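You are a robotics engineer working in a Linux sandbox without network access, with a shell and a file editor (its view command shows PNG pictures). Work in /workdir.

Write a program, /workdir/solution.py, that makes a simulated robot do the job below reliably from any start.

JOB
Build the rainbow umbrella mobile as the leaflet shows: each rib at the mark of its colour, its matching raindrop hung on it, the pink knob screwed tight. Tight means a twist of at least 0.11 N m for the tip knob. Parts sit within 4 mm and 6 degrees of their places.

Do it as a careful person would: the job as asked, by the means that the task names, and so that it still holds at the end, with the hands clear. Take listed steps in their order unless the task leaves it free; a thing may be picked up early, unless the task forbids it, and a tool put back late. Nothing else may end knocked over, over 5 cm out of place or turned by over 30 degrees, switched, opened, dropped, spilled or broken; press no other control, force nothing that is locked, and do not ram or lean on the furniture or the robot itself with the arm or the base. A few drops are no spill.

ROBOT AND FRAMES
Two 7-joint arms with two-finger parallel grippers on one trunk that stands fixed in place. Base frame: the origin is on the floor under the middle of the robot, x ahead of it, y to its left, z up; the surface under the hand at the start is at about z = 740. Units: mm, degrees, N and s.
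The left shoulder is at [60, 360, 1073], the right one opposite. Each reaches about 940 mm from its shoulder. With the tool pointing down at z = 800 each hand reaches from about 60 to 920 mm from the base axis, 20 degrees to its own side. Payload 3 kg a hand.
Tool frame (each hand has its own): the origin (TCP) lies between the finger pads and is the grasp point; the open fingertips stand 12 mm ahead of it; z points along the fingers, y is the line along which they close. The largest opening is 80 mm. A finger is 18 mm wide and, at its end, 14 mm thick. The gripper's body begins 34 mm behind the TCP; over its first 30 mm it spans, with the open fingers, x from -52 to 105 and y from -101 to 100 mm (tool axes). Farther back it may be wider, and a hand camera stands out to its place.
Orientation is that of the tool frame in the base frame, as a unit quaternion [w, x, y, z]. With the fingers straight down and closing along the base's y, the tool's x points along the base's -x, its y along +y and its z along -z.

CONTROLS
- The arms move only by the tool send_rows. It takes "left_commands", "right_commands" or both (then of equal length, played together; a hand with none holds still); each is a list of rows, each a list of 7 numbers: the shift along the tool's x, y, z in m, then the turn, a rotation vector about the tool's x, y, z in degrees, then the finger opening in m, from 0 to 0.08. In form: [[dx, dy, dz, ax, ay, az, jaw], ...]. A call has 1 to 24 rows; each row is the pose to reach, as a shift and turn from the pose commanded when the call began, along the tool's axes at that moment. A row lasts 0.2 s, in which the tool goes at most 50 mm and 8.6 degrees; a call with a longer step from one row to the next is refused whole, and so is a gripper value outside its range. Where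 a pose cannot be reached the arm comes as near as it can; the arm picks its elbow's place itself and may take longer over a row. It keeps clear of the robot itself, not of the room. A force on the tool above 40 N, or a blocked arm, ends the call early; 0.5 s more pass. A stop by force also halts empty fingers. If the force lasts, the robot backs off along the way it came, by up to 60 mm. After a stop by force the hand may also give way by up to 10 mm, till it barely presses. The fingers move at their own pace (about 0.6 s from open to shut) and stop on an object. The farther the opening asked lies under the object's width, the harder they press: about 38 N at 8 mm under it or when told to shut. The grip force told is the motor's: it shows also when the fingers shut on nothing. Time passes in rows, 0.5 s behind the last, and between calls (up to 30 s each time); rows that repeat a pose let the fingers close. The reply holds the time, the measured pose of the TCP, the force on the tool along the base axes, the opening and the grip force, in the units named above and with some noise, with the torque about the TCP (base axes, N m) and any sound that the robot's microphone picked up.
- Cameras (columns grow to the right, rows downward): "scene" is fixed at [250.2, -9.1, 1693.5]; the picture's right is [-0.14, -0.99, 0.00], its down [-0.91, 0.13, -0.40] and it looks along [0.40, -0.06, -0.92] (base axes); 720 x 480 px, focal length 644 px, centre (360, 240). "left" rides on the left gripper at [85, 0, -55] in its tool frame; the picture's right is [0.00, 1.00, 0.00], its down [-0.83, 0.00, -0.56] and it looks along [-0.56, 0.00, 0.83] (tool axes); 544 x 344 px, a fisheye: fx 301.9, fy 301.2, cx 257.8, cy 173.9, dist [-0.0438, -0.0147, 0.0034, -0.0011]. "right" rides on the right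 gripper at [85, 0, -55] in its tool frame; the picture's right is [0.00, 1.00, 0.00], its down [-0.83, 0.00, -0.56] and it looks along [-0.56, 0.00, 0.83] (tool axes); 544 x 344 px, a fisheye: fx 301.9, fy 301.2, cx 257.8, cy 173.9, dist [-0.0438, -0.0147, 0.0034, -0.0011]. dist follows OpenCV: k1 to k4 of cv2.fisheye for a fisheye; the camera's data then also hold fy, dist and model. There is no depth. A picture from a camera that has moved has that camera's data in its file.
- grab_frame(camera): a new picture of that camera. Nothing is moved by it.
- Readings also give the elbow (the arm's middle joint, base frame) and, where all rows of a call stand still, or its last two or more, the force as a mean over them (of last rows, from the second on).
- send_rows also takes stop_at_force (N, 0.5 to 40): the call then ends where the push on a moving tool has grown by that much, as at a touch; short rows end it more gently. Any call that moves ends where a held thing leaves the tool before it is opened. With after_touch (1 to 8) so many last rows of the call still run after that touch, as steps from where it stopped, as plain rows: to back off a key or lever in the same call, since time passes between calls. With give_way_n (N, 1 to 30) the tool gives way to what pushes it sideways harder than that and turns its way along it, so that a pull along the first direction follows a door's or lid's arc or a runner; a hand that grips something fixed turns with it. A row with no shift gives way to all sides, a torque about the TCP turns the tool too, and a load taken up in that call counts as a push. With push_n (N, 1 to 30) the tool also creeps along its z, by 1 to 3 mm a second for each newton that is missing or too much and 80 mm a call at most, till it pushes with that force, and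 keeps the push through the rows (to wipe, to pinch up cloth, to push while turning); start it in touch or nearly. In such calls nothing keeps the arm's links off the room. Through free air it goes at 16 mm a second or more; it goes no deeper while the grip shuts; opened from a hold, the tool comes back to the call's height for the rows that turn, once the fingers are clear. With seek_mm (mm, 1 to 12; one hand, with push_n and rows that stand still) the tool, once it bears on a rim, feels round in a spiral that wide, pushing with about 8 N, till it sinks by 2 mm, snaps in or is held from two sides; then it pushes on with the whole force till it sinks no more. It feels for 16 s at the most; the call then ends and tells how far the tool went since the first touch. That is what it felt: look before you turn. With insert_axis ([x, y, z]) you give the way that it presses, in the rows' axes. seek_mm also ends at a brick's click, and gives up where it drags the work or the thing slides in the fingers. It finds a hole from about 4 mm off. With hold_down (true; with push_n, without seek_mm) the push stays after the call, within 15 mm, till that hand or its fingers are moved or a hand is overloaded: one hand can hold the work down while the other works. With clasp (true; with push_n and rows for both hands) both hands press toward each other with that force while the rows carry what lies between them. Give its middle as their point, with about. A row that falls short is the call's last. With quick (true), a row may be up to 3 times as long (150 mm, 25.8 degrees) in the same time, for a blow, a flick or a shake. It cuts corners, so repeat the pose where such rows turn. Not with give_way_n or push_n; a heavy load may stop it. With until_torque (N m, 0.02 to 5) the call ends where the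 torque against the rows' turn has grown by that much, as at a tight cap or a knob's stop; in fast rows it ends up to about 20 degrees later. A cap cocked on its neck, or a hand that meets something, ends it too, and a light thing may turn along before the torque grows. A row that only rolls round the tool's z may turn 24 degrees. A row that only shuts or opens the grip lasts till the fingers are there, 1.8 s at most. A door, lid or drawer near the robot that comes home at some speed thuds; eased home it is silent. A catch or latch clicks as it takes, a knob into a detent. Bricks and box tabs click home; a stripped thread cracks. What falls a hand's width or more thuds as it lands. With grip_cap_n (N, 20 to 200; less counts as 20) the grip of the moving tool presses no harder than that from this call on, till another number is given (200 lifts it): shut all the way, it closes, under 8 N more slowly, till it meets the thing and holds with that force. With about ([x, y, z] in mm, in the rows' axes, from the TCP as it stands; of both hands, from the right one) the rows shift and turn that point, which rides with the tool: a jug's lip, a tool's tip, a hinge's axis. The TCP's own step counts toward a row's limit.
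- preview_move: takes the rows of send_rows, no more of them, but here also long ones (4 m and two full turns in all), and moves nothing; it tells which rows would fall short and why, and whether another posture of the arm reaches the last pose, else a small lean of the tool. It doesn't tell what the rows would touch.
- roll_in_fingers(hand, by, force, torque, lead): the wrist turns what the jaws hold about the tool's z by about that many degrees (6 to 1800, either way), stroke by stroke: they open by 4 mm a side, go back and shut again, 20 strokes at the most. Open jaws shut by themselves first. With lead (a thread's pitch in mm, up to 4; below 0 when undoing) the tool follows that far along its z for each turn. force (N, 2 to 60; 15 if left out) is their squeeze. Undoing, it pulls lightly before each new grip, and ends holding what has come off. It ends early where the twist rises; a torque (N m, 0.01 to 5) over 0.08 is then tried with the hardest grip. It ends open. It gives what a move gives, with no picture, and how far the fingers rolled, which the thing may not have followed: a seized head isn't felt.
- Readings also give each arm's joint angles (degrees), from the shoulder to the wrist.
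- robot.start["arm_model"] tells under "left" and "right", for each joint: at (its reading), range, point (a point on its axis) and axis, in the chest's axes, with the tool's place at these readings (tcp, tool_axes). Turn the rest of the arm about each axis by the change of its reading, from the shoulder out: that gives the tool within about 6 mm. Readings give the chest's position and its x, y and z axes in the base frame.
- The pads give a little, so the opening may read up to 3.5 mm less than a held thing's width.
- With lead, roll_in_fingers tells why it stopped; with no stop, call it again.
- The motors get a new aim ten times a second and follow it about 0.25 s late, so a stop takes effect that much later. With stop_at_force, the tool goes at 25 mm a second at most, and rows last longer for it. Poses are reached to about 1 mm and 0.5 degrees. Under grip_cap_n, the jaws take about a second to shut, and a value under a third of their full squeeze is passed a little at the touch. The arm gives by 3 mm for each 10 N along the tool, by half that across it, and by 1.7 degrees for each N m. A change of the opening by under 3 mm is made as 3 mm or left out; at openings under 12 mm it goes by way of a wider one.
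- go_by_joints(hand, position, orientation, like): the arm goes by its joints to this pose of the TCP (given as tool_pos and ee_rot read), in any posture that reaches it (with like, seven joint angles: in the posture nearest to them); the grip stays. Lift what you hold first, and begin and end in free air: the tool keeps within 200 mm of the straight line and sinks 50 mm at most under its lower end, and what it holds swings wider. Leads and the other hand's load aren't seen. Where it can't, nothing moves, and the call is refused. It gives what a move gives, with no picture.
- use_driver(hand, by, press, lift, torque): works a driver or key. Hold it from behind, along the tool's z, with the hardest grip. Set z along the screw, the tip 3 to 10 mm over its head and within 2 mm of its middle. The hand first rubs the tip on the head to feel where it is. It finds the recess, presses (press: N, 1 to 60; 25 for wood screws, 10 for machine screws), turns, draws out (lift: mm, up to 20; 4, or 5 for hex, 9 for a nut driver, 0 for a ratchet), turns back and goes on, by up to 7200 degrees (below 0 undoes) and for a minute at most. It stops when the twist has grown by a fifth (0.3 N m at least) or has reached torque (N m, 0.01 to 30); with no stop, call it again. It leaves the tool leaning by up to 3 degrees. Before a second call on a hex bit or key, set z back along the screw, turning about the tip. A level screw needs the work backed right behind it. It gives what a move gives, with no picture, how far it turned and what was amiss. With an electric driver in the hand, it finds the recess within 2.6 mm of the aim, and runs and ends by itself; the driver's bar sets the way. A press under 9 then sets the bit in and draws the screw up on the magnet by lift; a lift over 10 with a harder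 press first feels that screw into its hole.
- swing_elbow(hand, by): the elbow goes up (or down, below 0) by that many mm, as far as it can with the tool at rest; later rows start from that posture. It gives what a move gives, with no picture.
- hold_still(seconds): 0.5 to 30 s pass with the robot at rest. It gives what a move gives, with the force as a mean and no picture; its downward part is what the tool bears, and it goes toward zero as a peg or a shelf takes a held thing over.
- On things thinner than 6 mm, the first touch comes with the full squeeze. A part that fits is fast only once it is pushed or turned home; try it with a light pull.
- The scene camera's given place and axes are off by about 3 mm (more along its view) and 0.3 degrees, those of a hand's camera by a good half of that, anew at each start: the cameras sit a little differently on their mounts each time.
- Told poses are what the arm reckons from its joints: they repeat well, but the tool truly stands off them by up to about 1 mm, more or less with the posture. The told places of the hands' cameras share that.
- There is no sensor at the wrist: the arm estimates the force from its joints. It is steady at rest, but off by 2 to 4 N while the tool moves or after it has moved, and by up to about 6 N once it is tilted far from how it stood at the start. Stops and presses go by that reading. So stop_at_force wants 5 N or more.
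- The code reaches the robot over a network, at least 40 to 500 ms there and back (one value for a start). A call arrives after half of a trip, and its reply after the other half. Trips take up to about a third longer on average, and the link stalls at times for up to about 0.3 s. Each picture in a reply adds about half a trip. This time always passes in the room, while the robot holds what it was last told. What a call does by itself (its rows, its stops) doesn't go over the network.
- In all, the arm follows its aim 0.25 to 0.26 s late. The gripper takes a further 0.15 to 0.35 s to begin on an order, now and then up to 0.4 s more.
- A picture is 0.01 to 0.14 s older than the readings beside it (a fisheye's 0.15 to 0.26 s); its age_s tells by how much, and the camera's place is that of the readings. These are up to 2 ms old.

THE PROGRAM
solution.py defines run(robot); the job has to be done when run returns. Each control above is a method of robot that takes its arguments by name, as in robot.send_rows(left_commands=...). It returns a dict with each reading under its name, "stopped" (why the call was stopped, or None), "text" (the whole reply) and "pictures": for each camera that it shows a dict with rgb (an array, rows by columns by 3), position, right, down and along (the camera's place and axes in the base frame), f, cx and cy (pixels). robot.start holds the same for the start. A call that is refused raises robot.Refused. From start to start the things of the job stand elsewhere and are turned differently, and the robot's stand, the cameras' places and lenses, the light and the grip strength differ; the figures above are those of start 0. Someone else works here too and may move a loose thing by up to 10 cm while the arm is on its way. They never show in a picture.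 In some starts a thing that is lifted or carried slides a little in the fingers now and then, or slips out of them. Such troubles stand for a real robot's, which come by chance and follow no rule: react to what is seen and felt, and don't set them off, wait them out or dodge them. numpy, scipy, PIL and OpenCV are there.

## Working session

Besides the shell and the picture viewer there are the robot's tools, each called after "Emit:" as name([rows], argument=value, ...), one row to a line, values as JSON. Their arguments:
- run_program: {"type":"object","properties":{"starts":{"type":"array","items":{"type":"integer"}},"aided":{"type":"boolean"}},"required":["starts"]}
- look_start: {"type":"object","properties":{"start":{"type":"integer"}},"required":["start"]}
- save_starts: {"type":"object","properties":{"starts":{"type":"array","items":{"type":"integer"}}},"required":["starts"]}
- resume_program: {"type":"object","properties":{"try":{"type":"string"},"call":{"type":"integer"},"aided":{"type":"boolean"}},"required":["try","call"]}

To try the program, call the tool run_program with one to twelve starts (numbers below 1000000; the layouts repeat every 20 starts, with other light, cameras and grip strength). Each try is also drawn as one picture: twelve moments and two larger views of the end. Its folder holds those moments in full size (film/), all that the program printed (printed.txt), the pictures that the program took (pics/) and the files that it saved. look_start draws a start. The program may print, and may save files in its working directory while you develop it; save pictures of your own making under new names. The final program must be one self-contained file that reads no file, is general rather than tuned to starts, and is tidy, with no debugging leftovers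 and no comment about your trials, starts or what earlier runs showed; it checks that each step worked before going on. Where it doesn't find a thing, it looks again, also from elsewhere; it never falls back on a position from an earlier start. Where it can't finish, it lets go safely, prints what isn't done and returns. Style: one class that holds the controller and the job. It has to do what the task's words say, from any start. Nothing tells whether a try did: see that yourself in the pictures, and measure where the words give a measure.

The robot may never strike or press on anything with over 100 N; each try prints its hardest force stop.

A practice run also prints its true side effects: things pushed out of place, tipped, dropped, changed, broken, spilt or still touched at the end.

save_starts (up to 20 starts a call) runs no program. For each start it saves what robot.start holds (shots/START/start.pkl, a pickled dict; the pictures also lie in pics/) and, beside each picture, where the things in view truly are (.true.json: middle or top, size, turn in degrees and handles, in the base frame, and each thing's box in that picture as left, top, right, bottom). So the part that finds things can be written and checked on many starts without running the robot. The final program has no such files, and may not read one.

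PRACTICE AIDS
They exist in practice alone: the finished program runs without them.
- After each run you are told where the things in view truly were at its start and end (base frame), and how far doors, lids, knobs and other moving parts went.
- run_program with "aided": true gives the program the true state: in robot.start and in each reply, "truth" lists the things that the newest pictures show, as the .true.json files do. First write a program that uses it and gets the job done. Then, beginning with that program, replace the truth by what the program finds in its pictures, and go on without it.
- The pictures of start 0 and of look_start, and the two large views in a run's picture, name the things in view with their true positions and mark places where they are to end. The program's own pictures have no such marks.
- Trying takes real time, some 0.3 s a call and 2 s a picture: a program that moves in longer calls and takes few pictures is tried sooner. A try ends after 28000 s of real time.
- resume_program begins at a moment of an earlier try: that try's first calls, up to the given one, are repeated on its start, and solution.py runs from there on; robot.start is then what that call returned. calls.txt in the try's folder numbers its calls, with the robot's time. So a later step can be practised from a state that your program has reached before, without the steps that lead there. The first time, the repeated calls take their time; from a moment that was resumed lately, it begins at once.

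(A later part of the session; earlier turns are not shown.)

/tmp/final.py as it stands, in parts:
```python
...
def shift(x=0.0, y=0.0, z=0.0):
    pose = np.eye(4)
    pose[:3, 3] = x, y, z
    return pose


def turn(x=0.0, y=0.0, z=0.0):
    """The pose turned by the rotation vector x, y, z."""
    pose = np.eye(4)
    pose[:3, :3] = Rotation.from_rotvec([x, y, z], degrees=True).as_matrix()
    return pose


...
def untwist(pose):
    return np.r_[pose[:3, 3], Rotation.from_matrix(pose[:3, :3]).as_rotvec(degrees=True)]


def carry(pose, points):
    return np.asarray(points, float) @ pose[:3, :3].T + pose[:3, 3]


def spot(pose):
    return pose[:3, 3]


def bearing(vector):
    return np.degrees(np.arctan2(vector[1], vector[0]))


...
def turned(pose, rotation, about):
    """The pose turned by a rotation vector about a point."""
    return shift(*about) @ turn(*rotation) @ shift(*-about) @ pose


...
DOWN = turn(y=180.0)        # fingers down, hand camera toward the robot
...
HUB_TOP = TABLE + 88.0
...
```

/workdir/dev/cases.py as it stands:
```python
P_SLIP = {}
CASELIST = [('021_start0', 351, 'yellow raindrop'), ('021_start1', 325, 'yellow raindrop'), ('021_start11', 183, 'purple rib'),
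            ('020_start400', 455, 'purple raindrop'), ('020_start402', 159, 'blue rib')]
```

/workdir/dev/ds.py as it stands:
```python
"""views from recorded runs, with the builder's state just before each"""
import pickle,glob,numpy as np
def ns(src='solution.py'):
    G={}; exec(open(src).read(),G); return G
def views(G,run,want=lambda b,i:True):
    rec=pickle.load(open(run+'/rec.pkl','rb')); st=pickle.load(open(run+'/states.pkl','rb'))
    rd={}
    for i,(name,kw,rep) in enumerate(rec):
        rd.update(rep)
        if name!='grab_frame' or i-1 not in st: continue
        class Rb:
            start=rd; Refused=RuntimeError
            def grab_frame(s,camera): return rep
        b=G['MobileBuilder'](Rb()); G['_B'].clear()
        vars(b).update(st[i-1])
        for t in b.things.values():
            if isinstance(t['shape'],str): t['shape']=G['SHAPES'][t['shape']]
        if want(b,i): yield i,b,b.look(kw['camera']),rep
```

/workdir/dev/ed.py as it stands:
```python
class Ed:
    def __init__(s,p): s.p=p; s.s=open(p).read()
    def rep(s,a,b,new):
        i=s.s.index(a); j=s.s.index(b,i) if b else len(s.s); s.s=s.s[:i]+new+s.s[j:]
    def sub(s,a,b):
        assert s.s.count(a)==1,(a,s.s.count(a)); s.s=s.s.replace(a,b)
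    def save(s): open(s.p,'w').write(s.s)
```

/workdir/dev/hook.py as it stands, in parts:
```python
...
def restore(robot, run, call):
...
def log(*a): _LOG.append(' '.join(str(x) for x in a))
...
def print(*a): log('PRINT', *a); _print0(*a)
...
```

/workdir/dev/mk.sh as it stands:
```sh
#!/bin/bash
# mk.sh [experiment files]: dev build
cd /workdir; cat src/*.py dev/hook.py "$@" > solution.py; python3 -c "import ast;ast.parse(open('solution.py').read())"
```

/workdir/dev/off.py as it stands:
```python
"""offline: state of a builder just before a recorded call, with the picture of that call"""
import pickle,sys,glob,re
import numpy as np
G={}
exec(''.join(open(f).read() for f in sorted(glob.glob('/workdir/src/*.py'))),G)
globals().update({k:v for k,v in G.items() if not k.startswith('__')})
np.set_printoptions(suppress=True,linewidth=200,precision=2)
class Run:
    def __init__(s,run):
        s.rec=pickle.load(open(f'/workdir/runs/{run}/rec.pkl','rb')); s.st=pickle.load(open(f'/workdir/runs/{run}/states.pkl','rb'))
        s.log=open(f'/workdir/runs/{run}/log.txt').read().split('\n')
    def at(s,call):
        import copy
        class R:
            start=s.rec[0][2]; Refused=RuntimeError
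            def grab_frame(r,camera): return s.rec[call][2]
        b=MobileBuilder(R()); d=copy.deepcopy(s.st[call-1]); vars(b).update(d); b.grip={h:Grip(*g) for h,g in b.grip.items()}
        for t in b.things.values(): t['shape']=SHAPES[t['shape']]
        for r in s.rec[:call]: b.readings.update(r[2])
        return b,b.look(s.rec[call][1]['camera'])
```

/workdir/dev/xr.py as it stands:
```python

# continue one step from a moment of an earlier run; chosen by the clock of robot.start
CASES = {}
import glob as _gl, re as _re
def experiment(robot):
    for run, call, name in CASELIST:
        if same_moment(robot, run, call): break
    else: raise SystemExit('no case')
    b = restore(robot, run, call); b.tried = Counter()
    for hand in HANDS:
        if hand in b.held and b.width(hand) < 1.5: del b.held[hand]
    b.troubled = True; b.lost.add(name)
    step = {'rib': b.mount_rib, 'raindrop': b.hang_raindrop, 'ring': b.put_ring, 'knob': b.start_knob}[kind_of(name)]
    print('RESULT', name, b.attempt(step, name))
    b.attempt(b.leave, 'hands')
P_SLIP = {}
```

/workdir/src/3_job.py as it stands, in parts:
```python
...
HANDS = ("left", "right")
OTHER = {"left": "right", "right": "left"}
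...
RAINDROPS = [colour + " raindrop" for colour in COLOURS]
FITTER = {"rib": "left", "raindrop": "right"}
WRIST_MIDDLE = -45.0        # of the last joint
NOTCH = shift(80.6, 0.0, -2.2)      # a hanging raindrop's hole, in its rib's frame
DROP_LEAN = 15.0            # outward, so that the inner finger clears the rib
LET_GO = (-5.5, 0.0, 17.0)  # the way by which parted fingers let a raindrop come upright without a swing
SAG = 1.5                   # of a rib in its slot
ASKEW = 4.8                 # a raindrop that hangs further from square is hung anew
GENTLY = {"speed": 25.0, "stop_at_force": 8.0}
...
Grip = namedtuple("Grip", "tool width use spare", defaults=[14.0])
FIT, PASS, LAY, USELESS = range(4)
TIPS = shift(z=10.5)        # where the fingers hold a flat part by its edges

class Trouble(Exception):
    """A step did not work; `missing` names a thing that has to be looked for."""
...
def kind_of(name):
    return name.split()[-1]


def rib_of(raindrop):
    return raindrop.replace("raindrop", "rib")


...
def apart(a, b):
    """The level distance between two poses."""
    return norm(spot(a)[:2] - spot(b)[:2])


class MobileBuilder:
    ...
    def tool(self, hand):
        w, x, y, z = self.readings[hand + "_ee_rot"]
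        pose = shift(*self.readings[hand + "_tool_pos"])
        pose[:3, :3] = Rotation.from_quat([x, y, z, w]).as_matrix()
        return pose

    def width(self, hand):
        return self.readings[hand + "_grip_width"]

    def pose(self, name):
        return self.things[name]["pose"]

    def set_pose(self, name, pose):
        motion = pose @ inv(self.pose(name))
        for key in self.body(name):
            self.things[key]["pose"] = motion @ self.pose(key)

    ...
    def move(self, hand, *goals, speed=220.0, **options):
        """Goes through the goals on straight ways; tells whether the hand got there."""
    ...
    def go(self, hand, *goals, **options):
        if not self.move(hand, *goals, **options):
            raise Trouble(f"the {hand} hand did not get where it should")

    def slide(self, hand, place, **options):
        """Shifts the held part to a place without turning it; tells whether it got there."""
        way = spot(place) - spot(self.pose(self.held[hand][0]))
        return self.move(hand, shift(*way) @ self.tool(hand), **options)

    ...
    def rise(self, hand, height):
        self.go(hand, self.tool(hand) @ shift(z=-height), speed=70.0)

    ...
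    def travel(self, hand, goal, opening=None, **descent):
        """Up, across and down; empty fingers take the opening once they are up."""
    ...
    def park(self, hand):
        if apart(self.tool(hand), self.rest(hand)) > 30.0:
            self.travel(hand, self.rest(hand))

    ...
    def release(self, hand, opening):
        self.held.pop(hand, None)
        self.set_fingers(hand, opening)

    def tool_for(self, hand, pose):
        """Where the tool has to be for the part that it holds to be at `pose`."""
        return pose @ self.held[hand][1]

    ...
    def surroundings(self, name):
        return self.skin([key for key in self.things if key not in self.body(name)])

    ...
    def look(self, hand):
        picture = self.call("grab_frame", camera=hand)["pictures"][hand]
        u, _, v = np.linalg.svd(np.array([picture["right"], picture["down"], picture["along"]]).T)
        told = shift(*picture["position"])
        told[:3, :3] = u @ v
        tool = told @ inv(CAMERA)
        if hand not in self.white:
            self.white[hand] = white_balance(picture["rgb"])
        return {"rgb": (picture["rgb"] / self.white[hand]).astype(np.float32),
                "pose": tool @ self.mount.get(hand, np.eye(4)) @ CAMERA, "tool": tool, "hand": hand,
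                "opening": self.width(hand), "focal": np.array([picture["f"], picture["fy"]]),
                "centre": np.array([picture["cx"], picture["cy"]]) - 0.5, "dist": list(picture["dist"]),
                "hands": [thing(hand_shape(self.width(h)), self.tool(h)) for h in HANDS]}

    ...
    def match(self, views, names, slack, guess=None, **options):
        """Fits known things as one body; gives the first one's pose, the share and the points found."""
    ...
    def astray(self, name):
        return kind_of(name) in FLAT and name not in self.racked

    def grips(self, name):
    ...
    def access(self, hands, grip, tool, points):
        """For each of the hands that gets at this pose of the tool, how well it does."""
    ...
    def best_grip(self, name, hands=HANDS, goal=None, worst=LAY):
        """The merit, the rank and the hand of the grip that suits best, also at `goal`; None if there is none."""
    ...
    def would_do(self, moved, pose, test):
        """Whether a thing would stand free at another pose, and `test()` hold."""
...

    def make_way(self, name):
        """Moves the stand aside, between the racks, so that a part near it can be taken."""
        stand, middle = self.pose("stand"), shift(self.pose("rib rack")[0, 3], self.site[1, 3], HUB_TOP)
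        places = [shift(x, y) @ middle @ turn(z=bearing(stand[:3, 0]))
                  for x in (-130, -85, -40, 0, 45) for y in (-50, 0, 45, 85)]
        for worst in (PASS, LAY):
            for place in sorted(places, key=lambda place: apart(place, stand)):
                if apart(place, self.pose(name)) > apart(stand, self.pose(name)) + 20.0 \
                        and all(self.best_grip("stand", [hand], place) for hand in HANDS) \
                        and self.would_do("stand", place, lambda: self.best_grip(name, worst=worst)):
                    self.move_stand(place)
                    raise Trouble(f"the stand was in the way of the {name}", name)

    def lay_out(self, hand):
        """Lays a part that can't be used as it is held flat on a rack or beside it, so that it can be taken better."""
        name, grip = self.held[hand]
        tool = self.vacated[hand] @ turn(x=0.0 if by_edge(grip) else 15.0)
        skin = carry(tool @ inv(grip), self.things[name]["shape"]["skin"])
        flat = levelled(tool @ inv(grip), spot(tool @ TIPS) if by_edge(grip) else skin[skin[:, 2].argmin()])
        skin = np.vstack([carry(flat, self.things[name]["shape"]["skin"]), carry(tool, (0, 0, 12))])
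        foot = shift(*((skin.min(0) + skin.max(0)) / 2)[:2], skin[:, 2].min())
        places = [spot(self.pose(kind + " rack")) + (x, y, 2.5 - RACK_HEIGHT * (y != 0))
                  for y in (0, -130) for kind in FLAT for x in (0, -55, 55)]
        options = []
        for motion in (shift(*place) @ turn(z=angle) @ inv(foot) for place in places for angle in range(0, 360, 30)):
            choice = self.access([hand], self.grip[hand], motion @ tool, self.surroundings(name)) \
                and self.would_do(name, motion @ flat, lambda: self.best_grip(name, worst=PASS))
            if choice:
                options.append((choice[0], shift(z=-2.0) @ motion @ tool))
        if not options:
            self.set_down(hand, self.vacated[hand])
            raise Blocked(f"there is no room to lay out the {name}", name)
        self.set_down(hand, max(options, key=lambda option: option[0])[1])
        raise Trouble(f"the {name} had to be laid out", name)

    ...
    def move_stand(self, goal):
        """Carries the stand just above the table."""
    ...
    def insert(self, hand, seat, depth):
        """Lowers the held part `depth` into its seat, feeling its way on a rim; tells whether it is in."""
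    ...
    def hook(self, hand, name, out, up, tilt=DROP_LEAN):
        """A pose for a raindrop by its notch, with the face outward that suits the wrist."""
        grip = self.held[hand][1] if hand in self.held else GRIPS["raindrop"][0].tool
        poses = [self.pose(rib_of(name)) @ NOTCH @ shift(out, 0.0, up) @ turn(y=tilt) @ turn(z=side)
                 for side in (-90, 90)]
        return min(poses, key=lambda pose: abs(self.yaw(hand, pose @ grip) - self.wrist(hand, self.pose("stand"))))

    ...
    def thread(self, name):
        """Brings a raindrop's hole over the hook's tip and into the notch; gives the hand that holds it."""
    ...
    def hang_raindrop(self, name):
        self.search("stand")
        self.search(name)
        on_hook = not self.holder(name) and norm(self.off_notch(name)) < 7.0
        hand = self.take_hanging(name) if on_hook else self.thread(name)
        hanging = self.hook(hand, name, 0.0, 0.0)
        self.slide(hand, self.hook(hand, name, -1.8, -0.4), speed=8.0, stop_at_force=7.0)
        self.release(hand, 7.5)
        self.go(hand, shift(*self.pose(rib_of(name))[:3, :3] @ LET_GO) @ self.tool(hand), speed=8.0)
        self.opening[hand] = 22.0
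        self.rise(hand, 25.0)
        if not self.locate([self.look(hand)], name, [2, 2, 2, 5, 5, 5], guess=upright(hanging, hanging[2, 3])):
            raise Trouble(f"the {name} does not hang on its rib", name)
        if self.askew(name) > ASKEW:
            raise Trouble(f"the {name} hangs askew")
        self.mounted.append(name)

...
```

```bash
cd /workdir; ls runs | tail -1; grep -h "ASKEW\|STOP\|PRINT" runs/038_*/log.txt | cut -c1-200; dev/L 038_start610 "===== hang_raindrop red" "===== hang_raindrop orange" | tail -12
```

```text
038_start610
ASKEW red raindrop 2.5 [-0.11 -0.21 -0.33]
ASKEW orange raindrop 3.2 [-0.06 -0.25 -0.08]
ASKEW yellow raindrop 2.5 [ 1.66 -0.11 -0.15]
ASKEW green raindrop 2.6 [ 2.47  0.38 -0.5 ]
ASKEW teal raindrop 2.3 [ 2.   -0.15 -0.37]
 far end [0.66 0. 0.36]
#13 send r 4 f8 p [669.4 -80.4 861.8] F [ 0.9 -0.4 0.2] w 3.8 t 713.1 
#14 send r 3 p [669.5 -79.4 860.8] F [0.8 0.4 0.2] w 3.8 t 714.5 
#15 send r 21 f7 p [652.1 -72.8 864.9] F [ 1.7 1.1 -1.1] w 3.8 t 719.6 
#16 picture right
#17 send r 7 f7 p [649.3 -72.5 857.9] F [ 0.8 1.3 -0.1] w 3.8 t 722.4 
#18 send r 2 p [649.3 -72.5 857.8] F [ 0. 0.9 -0.1] w 7.7 t 724.1 
#19 send r 14 p [644.5 -70.9 874.6] F [ 0.6 -0.3 -1.6] w 7.7 t 727.7 
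#20 send r 4 p [651. -73. 898.8] F [ 1.8 0.7 -2. ] w 21.8 t 729.4 
#21 picture right
ASKEW red raindrop 2.5 [-0.11 -0.21 -0.33]
===== hang_raindrop orange raindrop
```

```bash
cd /workdir && cat > dev/x12.py <<'E'

def probe(b, hand, name, tag):
    v = b.look(hand); rib = rib_of(name); r0 = b.pose(rib)
    pr, s1, _ = b.match([v], [rib], [2, 0.5, 0.3, 0.2, 0.2, 0.5], reaches=(8, 5, 3, 2))
    ms = [b.match([v], [name], [2, 0.5, 0.5, 5, 1, 2], turned(b.pose(name), r0[:3, 1] * a, spot(b.pose(name))), reaches=(8, 5, 3, 2)) for a in (0, -5, -10, -15, -20)]
    pd, s2, _ = max(ms, key=lambda m: m[2]); rel = inv(pr @ NOTCH) @ pd
    log('PROBE', name, tag, 'rib', untwist(inv(r0) @ pr)[:3], '%.2f' % s1, 'pivot', carry(rel, (0, 0, 7.3)), 'tilt %.1f' % np.degrees(np.arcsin(rel[0, 2])), '%.2f' % s2, 'w', b.width(hand))
def experiment(robot):
    b = restore(robot, '034_start610', 263)
    for name, (out, up, tilt, op, way) in zip(RAINDROPS, VARIANTS):
        hand = b.thread(name)
        probe(b, hand, name, 'threaded')
        b.move(hand, b.tool_for(hand, b.hook(hand, name, out, up, tilt)), speed=8.0, stop_at_force=7.0)
        probe(b, hand, name, 'lowered')
        b.release(hand, op)
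        probe(b, hand, name, 'opened')
        b.go(hand, shift(*b.pose(rib_of(name))[:3, :3] @ way) @ b.tool(hand), speed=8.0)
        probe(b, hand, name, 'left')
        b.opening[hand] = 22.0; b.rise(hand, 25.0)
        probe(b, hand, name, 'risen')
        b.set_pose(name, b.hook(hand, name, 1, 0, 0)); b.mounted.append(name)
VARIANTS = [(-1.8, -0.4, 15, 7.5, (-5.5, 0, 17)), (-3.5, 0.3, 21, 7.5, (-9, 0, 18)), (-3.5, 0.3, 21, 12, (-9, 0, 18)), (-3.5, 1.6, 21, 7.5, (-9, 0, 18))]
E
dev/mk.sh dev/x12.py
```

```text
(no output)
```

Emit:
resume_program(try="034_start610", call=263)

```text
start 610: the program ran to its end; ended at 862 s after 99 calls; force stops 0; side effects: none; picture: runs/039_start610/film.png
truly, at the start (base frame, mm): mobile stand middle [548.0, -39.0, 824.0], turned -90.0 degrees; umbrella rib middle [495.0, 183.0, 779.0], turned 90.0 degrees; raindrop pendant middle [600.0, -287.0, 784.0], turned -90.0 degrees; umbrella rib middle [600.0, 183.0, 779.0], turned 90.0 degrees; raindrop pendant middle [664.0, -287.0, 784.0], turned -90.0 degrees; umbrella rib middle [705.0, 183.0, 779.0], turned 90.0 degrees; raindrop pendant middle [504.0, -223.0, 784.0], turned -90.0 degrees; umbrella rib middle [565.0, 183.0, 779.0], turned 90.0 degrees; raindrop pendant middle [568.0, -223.0, 784.0], turned -90.0 degrees; umbrella rib middle [670.0, 183.0, 779.0], turned 90.0 degrees; raindrop pendant middle [632.0, -223.0, 784.0], turned -90.0 degrees; umbrella rib middle [530.0, 183.0, 779.0], turned 90.0 degrees; raindrop pendant middle [696.0, -223.0, 784.0], turned -90.0 degrees; umbrella rib middle [635.0, 183.0, 779.0], turned 90.0 degrees; raindrop pendant middle [536.0, -287.0, 784.0], turned -90.0 degrees; crown ring middle [717.0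, -6.0, 746.0], turned 170.0 degrees
truly, at the end (base frame, mm): mobile stand middle [545.0, -37.0, 824.0], turned -135.0 degrees; umbrella rib middle [603.0, -58.0, 850.0], turned -19.0 degrees; raindrop pendant middle [642.0, -72.0, 821.0], turned -111.0 degrees; umbrella rib middle [597.0, -4.0, 850.0], turned 33.0 degrees; raindrop pendant middle [631.0, 18.0, 821.0], turned -57.0 degrees; umbrella rib middle [551.0, 24.0, 849.0], turned 84.0 degrees; raindrop pendant middle [555.0, 64.0, 821.0], turned 176.0 degrees; umbrella rib middle [501.0, 6.0, 849.0], turned 135.0 degrees; raindrop pendant middle [471.0, 35.0, 821.0], turned -134.0 degrees; umbrella rib middle [483.0, -44.0, 850.0], turned -174.0 degrees; raindrop pendant middle [632.0, -223.0, 784.0], turned -90.0 degrees; umbrella rib middle [512.0, -90.0, 850.0], turned -122.0 degrees; raindrop pendant middle [696.0, -223.0, 784.0], turned -90.0 degrees; umbrella rib middle [565.0, -96.0, 850.0], turned -70.0 degrees; raindrop pendant middle [536.0, -287.0, 784.0], turned -90.0 degrees; crown ring middle [545.0, -37.0, 892.0], turned -149.0 degrees
```

```bash
cd /workdir; ls runs | tail -1; grep -h "PROBE\|STOP\|PRINT" runs/039_*/log.txt | cut -c1-200
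```

```text
039_start610
PROBE red raindrop threaded rib [-0.08  0.11  0.02] 0.89 pivot [ 1.76 -0.24 14.44] tilt 14.9 0.95 w 3.8
PROBE red raindrop lowered rib [ 0.21 -0.07 -0.03] 0.86 pivot [-1.05  0.43  7.48] tilt 14.9 0.98 w 3.8
PROBE red raindrop opened rib [-2.62  0.13 -0.16] 0.93 pivot [ 0.41 -0.69  8.23] tilt 15.0 0.83 w 7.7
PROBE red raindrop left rib [-2.71  0.15 -0.01] 0.93 pivot [ 2.07 -0.19  7.52] tilt -0.1 0.97 w 7.7
PROBE red raindrop risen rib [-2.64  0.03 -0.05] 0.92 pivot [1.96 0.24 7.21] tilt 0.0 0.98 w 21.8
PROBE orange raindrop threaded rib [0.03 0.07 0.01] 0.74 pivot [ 2.03 -0.27 14.38] tilt 14.7 1.00 w 3.8
PROBE orange raindrop lowered rib [ 0.18 -0.1  -0.02] 0.70 pivot [-1.13 -0.25  7.32] tilt 20.9 0.88 w 3.8
PROBE orange raindrop opened rib [ 0.06 -0.05 -0.03] 0.67 pivot [0.24 0.6  7.04] tilt 15.1 0.95 w 7.7
PROBE orange raindrop left rib [-0.1  -0.04 -0.  ] 0.78 pivot [-3.23  1.95  7.92] tilt 0.7 0.14 w 7.7
PROBE orange raindrop risen rib [-0.5  -0.07 -0.02] 0.76 pivot [0.85 1.08 6.63] tilt -0.3 0.93 w 21.8
PROBE yellow raindrop threaded rib [0.05 0.01 0.07] 0.96 pivot [ 2.5  -0.63 13.39] tilt 15.7 0.99 w 3.8
PROBE yellow raindrop lowered rib [-0.04 -0.05 -0.01] 0.92 pivot [-0.73  0.29  7.85] tilt 21.2 1.00 w 3.8
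PROBE yellow raindrop opened rib [-0.06  0.04 -0.03] 0.94 pivot [ 0.18 -0.27  7.48] tilt 11.8 0.97 w 11.8
PROBE yellow raindrop left rib [-0.14  0.05  0.02] 0.90 pivot [-1.7   0.16  8.19] tilt 1.6 0.86 w 11.8
PROBE yellow raindrop risen rib [-0.37  0.05 -0.02] 0.93 pivot [ 0.37 -0.59  7.43] tilt -0.3 0.89 w 21.9
PROBE green raindrop threaded rib [-0.05 -0.09 -0.06] 0.96 pivot [ 3.07 -0.45 14.53] tilt 15.6 0.82 w 3.8
PROBE green raindrop lowered rib [0.11 0.1  0.02] 0.96 pivot [-0.1  -0.18  7.81] tilt 21.1 0.86 w 3.8
PROBE green raindrop opened rib [0.15 0.11 0.03] 0.96 pivot [ 0.25 -0.03  7.79] tilt 16.9 0.79 w 7.7
PROBE green raindrop left rib [0.02 0.07 0.03] 0.93 pivot [-1.59  0.01  8.31] tilt 16.0 0.08 w 7.7
PROBE green raindrop risen rib [0.16 0.01 0.12] 0.95 pivot [-1.58 -9.15  7.84] tilt 1.2 0.50 w 21.8
```

```bash
cd /workdir && cat > /tmp/e.py <<'E'
import sys; sys.path.insert(0,'dev')
from ed import Ed
e=Ed('src/3_job.py')
e.sub('''        self.slide(hand, self.hook(hand, name, -1.8, -0.4), speed=8.0, stop_at_force=7.0)
        self.release(hand, 7.5)
        self.go(hand, shift(*self.pose(rib_of(name))[:3, :3] @ LET_GO) @ self.tool(hand), speed=8.0)
''','''        self.move(hand, self.tool_for(hand, self.hook(hand, name, *LET_GO)), speed=8.0, stop_at_force=7.0)
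        self.release(hand, 12.0)
        self.go(hand, shift(*self.pose(rib_of(name))[:3, :3] @ WAY_OFF) @ self.tool(hand), speed=8.0)
''')
e.sub('''DROP_LEAN = 15.0            # outward, so that the inner finger clears the rib
LET_GO = (-5.5, 0.0, 17.0)  # the way by which parted fingers let a raindrop come upright without a swing
''','''DROP_LEAN = 15.0            # outward, so that the inner finger clears the rib
LET_GO = (-3.8, 0.4, 22.0)  # out, up and lean from which a raindrop settles in the middle of its notch
WAY_OFF = (-7.5, 0.0, 18.0)         # by which the parted fingers let it come upright without a swing
''')
e.sub('''        for worst in (PASS, LAY):
            for place in sorted(places, key=lambda place: apart(place, stand)):
                if apart(place, self.pose(name)) > apart(stand, self.pose(name)) + 20.0 \\
                        and all(self.best_grip("stand", [hand], place) for hand in HANDS) \\
                        and self.would_do("stand", place, lambda: self.best_grip(name, worst=worst)):
                    self.move_stand(place)
                    raise Trouble(f"the stand was in the way of the {name}", name)
''','''        places = [place for place in sorted(places, key=lambda place: apart(place, stand))
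                  if apart(place, self.pose(name)) > apart(stand, self.pose(name)) + 20.0
                  and all(self.best_grip("stand", [hand], place) for hand in HANDS)]
        for test in (lambda: self.best_grip(name, worst=PASS), lambda: self.best_grip(name),
                     lambda: self.best_drag(name)):
            if test():
                self.drag(name)
            for place in places:
                if self.would_do("stand", place, test):
                    self.move_stand(place)
                    raise Trouble(f"the stand was in the way of the {name}", name)

    def best_drag(self, name):
        """The merit, hand, pose of the tool and shift that get a fallen part clear of what hems it in, or None."""
        if not self.astray(name) or abs(self.pose(name)[2, 1]) < 0.9:
            return None
        skin, points = self.skin([name]), self.surroundings(name)
        beside = KDTree(points[abs(points[:, 2] - skin[:, 2].min() - 18.0) < 15.0, :2])
        press = shift(*carry(self.pose(name), MIDDLE[kind_of(name)]) + (0, 0, 14.5))
        options = []
        for step in (carry(turn(z=angle), (length, 0, 0)) for angle in range(0, 360, 30) for length in (30, 55, 80)):
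            gaps = [beside.query(skin[:, :2] + part * step[:2])[0].min() for part in np.linspace(0, 1, 9)]
            if gaps[-1] < max(gaps[0] + 10.0, 24.0) or min(gaps) < min(gaps[0] - 1.5, 7.0):
                continue
            for tool in (press @ turn(z=angle) @ DOWN for angle in range(0, 360, 30)):
                merits = {hand: 0.0 for hand in HANDS if hand not in self.held}
                for part in (0.0, 1.0, 0.5):
                    merits = self.access(merits, Grip(tool, 0.0, LAY, 0.0), shift(*part * step) @ tool, points)
                options += [(merit + min(gaps[-1], 35.0) - 0.2 * norm(step), hand, tool, step)
                            for hand, merit in merits.items()]
        return max(options, key=lambda option: option[0], default=None)

    def drag(self, name):
        """Presses on a fallen part with shut fingers and draws it into the open."""
        _, hand, tool, step = self.best_drag(name)
        self.park(OTHER[hand])
        self.travel(hand, shift(z=10.0) @ tool, 0.0, **GENTLY)
        self.move(hand, shift(z=-8.0) @ tool, speed=8.0, stop_at_force=6.0)
        self.move(hand, shift(*step) @ self.tool(hand), speed=22.0, push_n=6.0)
        self.set_pose(name, shift(*step) @ self.pose(name))
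        self.rise(hand, 20.0)
        raise Trouble(f"the {name} had to be drawn into the open", name)
''')
e.sub('''        """Moves the stand aside, between the racks, so that a part near it can be taken."""
''','''        """Moves the stand aside, between the racks, or the part itself, so that the part can be taken."""
''')
e.sub('''WRIST_MIDDLE = -45.0''','''MIDDLE = {"rib": (22.0, 0.0, 28.0), "raindrop": (0.0, 0.0, -25.0)}
WRIST_MIDDLE = -45.0''')
e.save()
E
python3 /tmp/e.py; cat dev/mc.py | head -50
```

```text
"""random flat poses by zone: which kind of grip would do"""
import sys,time; sys.path.insert(0,'dev')
from ds import *
G=ns(); globals().update({k:G[k] for k in 'carry spot shift turn brief kind_of by_edge lean HANDS Counter KDTree Trouble'.split()})
def state(run,n):
    st=pickle.load(open(f'runs/{run}/states.pkl','rb')); rec=pickle.load(open(f'runs/{run}/rec.pkl','rb'))
    i=min(k for k in st if len(st[k]['mounted'])==n)
    class Rb: start=rec[0][2]
    b=G['MobileBuilder'](Rb()); vars(b).update(st[i])
    for t in b.things.values(): t['shape']=G['SHAPES'][t['shape']]
    return b
rng=np.random.default_rng(1)
def verdict(b,nm):
    c=b.best_grip(nm)
    if c: return 'FPL'[b.grips(nm)[c[1]].use]
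    b.move_stand=lambda p:None
    try: b.make_way(nm)
    except Trouble: return 'W'
    return '-'
if __name__=='__main__':
  for run in ('020_start401','020_start412'):
    for nm,n in (('purple rib',7),('purple raindrop',16)):
        b=state(run,n); b.racked.discard(nm); R=spot(b.pose(kind_of(nm)+' rack')); s=1 if 'rib' in nm else -1
        for zone,(x0,x1,y0,y1,z) in dict(outer=(-110,110,65,150,742),top=(-90,90,-30,30,759),inner=(-110,110,-150,-65,742),front=(-190,-120,-120,100,742),back=(120,170,-120,100,742)).items():
            C=Counter(); t=time.time()
            while sum(C.values())<20:
                P=shift(R[0]+rng.uniform(x0,x1),R[1]+s*rng.uniform(y0,y1),z)@turn(z=rng.uniform(0,360))@turn(x=rng.choice([-90,90]))@shift(*-b.things[nm]['shape']['skin'].mean(0))
                b.set_pose(nm,P); sk=b.skin([nm])
                if z<750 and (((abs(sk[:,0]-R[0])<112)&(abs(sk[:,1]-R[1])<60)).any() or np.linalg.norm(sk[:,:2]-spot(b.pose('stand'))[:2],axis=1).min()<65): continue
                C[verdict(b,nm)]+=1
            print(run[-3:],nm[7:],zone,dict(sorted(C.items())),'%.1fs'%((time.time()-t)/20))
```

```bash
cd /workdir && cat > /tmp/e.py <<'E'
import sys; sys.path.insert(0,'dev')
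s=open('src/3_job.py').read()
a=s.index('    def make_way(self, name):'); b=s.index('    def lay_out(self, hand):')
s=s[:a]+'''    def move_aside(self, name, test):
        """Moves the stand away from a part, between the racks, if there is a place at which `test()` holds."""
        stand, middle = self.pose("stand"), shift(self.pose("rib rack")[0, 3], self.site[1, 3], HUB_TOP)
        places = [shift(x, y) @ middle @ turn(z=bearing(stand[:3, 0]))
                  for x in (-130, -85, -40, 0, 45) for y in (-50, 0, 45, 85)]
        for place in sorted(places, key=lambda place: apart(place, stand)):
            if apart(place, self.pose(name)) > apart(stand, self.pose(name)) + 20.0 \\
                    and all(self.best_grip("stand", [hand], place) for hand in HANDS) \\
                    and self.would_do("stand", place, test):
                self.move_stand(place)
                raise Trouble(f"the stand was in the way of the {name}", name)

    def best_drag(self, name):
        """The hand, its pose and the shift that get a fallen part clear of what hems it in; None if there is no way."""
        if not self.astray(name) or abs(self.pose(name)[2, 1]) < 0.9:
            return None
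        skin, points = self.skin([name]), self.surroundings(name)
        beside = KDTree(points[abs(points[:, 2] - skin[:, 2].min() - 18.0) < 15.0, :2])
        steps = []
        for step in (carry(turn(z=angle), (length, 0, 0)) for angle in range(0, 360, 30) for length in (30, 55, 80)):
            gaps = [beside.query(skin[:, :2] + part * step[:2])[0].min() for part in np.linspace(0, 1, 9)]
            if gaps[-1] > max(gaps[0] + 10.0, 24.0) and min(gaps) > min(gaps[0] - 1.5, 7.0):
                steps.append((0.2 * norm(step) - min(gaps[-1], 35.0), tuple(step)))
        above = shift(*carry(self.pose(name), MIDDLE[kind_of(name)]) + (0, 0, 14.5))
        starts = [(merit, hand, angle) for angle in range(0, 360, 30)
                  for hand, merit in self.access(HANDS, SHUT, above @ turn(z=angle) @ DOWN, points).items()]
        for _, step in sorted(steps):
            for _, hand, angle in sorted(starts, reverse=True)[:6]:
                tool = above @ turn(z=angle) @ DOWN
                if all(self.access([hand], SHUT, shift(*np.multiply(part, step)) @ tool, points) for part in (1, 0.5)):
                    return hand, tool, shift(*step)
        return None

    def drag(self, name, hand, tool, motion):
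        """Presses on a fallen part with shut fingers and draws it into the open."""
        self.park(OTHER[hand])
        self.travel(hand, shift(z=10.0) @ tool, 0.0, **GENTLY)
        self.move(hand, shift(z=-8.0) @ tool, speed=8.0, stop_at_force=6.0)
        self.move(hand, motion @ self.tool(hand), speed=22.0, push_n=6.0)
        self.set_pose(name, motion @ self.pose(name))
        self.rise(hand, 20.0)
        raise Trouble(f"the {name} had to be drawn into the open", name)

    def make_way(self, name):
        """Does the first thing that helps to get at a part, after which the step has to begin anew."""
        self.move_aside(name, lambda: self.best_grip(name, worst=PASS))
        self.move_aside(name, lambda: self.best_grip(name))
        way = self.best_drag(name)
        if way:
            self.drag(name, *way)
        self.move_aside(name, lambda: self.best_drag(name))

'''+s[b:]
s=s.replace('''TIPS = shift(z=10.5)''','''SHUT = Grip(np.eye(4), 0.0, USELESS, 0.0)
TIPS = shift(z=10.5)''')
open('src/3_job.py','w').write(s)
E
python3 /tmp/e.py
cat > dev/mc2.py <<'E'
"""random flat poses by zone, followed through drags and stand moves until a grip is found"""
import sys,time; sys.path.insert(0,'dev')
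from off import *
rng=np.random.default_rng(int(sys.argv[1]))
def state(run,n):
    R=Run(run); i=min(k for k in R.st if len(R.st[k]['mounted'])==n and R.rec[k+1][0]=='grab_frame' and not R.st[k]['held'])
    return lambda: R.at(i+1)[0]
def verdict(b,nm):
    s=''
    def ms(p): b.set_pose('stand',p)
    def dr(name,hand,tool,m): b.set_pose(name,m@b.pose(name)); raise Trouble('drag')
    b.move_stand=ms; b.drag=dr
    for _ in range(5):
        c=b.best_grip(nm)
        if c: return s+'FPL'[b.grips(nm)[c[1]].use]
        try: b.make_way(nm)
        except Trouble as t: s+='D' if 'drag' in str(t) else 'W'; continue
        break
    return s+'-'
for run,nm,n in [x.split(':') for x in sys.argv[3:]]:
    nm=nm.replace('_',' '); new=state(run,int(n)); s=1 if 'rib' in nm else -1
    for zone,(x0,x1,y0,y1,z) in dict(outer=(-110,110,65,150,742),top=(-90,90,-30,30,759),inner=(-110,110,-150,-65,742),front=(-190,-120,-120,100,742),back=(120,170,-120,100,742)).items():
        C=Counter(); t=time.time(); bad=[]
        while sum(C.values())<int(sys.argv[2])*(3 if zone=='inner' else 1):
            b=new(); b.racked.discard(nm); R=spot(b.pose(kind_of(nm)+' rack'))
            P=shift(R[0]+rng.uniform(x0,x1),R[1]+s*rng.uniform(y0,y1),z)@turn(z=rng.uniform(0,360))@turn(x=rng.choice([-90,90]))@shift(*-b.things[nm]['shape']['skin'].mean(0))
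            b.set_pose(nm,P); sk=b.skin([nm]); h=b.things[kind_of(nm)+' rack']['shape']['solids'][0][2]
            if z<750 and (((abs(sk[:,0]-R[0])<h[0])&(abs(sk[:,1]-R[1])<h[1])).any() or norm(sk[:,:2]-spot(b.pose('stand'))[:2],axis=1).min()<65): continue
            if z>750 and b.racked and KDTree(b.skin(list(b.racked))).query(sk)[0].min()<4: continue
            v=verdict(b,nm); C[v]+=1
            if v.endswith('-'): bad.append(np.round(sk.mean(0)[:2]-R[:2]))
        print(run[-3:],nm,zone,dict(sorted(C.items())),'%.1fs'%((time.time()-t)/sum(C.values())),*bad,flush=True)
E
(timeout 560 python3 dev/mc2.py 1 10 034_start610:purple_raindrop:16 > /tmp/m1 2>&1 &  timeout 560 python3 dev/mc2.py 2 10 034_start614:purple_rib:7 > /tmp/m2 2>&1; wait); cat /tmp/m1 /tmp/m2
```

```text
610 purple raindrop outer {'DP': 1, 'L': 2, 'P': 7} 0.8s
610 purple raindrop top {'L': 1, 'P': 9} 0.2s
610 purple raindrop inner {'DP': 1, 'L': 1, 'P': 4, 'WDL': 1, 'WDWP': 3, 'WL': 1, 'WP': 19} 3.1s
610 purple raindrop front {'P': 8, 'WP': 2} 0.3s
610 purple raindrop back {'L': 2, 'P': 8} 0.1s
614 purple rib outer {'-': 2, 'D-': 1, 'DDDDD-': 1, 'L': 6} 7.8s [-17. 119.] [-102.  125.] [74. 98.] [ 20. 130.]
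614 purple rib top {'L': 2, 'P': 8} 0.2s
614 purple rib inner {'L': 18, 'P': 10, 'WL': 1, 'WP': 1} 0.3s
614 purple rib front {'L': 3, 'P': 6, 'WL': 1} 0.7s
614 purple rib back {'-': 1, 'L': 8, 'P': 1} 1.5s [167. -82.]
```

```bash
cd /workdir && echo "CASELIST = [('034_start619', 344, 'green raindrop')]" > /tmp/cases.py && dev/mk.sh dev/xr.py /tmp/cases.py
```

```text
(no output)
```

Emit:
resume_program(try="034_start619", call=344)

```text
start 619: the program ran to its end; ended at 1160 s after 158 calls; force stops 3, the hardest at 40 N; side effects: none; picture: runs/040_start619/film.png
truly, at the start (base frame, mm): mobile stand middle [648.0, -16.0, 824.0], turned 94.0 degrees; umbrella rib middle [495.0, 183.0, 779.0], turned 90.0 degrees; raindrop pendant middle [600.0, -287.0, 784.0], turned -90.0 degrees; umbrella rib middle [600.0, 183.0, 779.0], turned 90.0 degrees; raindrop pendant middle [664.0, -287.0, 784.0], turned -90.0 degrees; umbrella rib middle [705.0, 183.0, 779.0], turned 90.0 degrees; raindrop pendant middle [504.0, -223.0, 784.0], turned -90.0 degrees; umbrella rib middle [565.0, 183.0, 779.0], turned 90.0 degrees; raindrop pendant middle [568.0, -223.0, 784.0], turned -90.0 degrees; umbrella rib middle [670.0, 183.0, 779.0], turned 90.0 degrees; raindrop pendant middle [632.0, -223.0, 784.0], turned -90.0 degrees; umbrella rib middle [530.0, 183.0, 779.0], turned 90.0 degrees; raindrop pendant middle [696.0, -223.0, 784.0], turned -90.0 degrees; umbrella rib middle [635.0, 183.0, 779.0], turned 90.0 degrees; raindrop pendant middle [536.0, -287.0, 784.0], turned -90.0 degrees; crown ring middle [433.0, -221.0, 746.0], turned 72.0 degrees
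truly, at the end (base frame, mm): mobile stand middle [515.0, 49.0, 824.0], turned 15.0 degrees; umbrella rib middle [475.0, 96.0, 850.0], turned 131.0 degrees; raindrop pendant middle [447.0, 127.0, 821.0], turned -139.0 degrees; umbrella rib middle [453.0, 46.0, 850.0], turned -178.0 degrees; raindrop pendant middle [412.0, 44.0, 821.0], turned -88.0 degrees; umbrella rib middle [479.0, -1.0, 850.0], turned -126.0 degrees; raindrop pendant middle [456.0, -34.0, 821.0], turned -36.0 degrees; umbrella rib middle [532.0, -11.0, 850.0], turned -74.0 degrees; raindrop pendant middle [637.0, 160.0, 799.0], turned -89.0 degrees; umbrella rib middle [573.0, 25.0, 850.0], turned -23.0 degrees; raindrop pendant middle [632.0, -223.0, 784.0], turned -90.0 degrees; umbrella rib middle [570.0, 78.0, 850.0], turned 28.0 degrees; raindrop pendant middle [696.0, -223.0, 784.0], turned -90.0 degrees; umbrella rib middle [527.0, 110.0, 850.0], turned 80.0 degrees; raindrop pendant middle [536.0, -287.0, 784.0], turned -90.0 degrees; crown ring middle [515.0, 48.0, 892.0], turned 97.0 degrees
green raindrop: the stand was in the way of the green raindrop
green raindrop: the green raindrop had to be drawn into the open
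green raindrop: the green raindrop had to be drawn into the open
green raindrop: the green raindrop had to be drawn into the open
green raindrop: the green raindrop had to be drawn into the open
green raindrop: the stand was in the way of the green raindrop
green raindrop: there is no way to take the stand
RESULT green raindrop False
```

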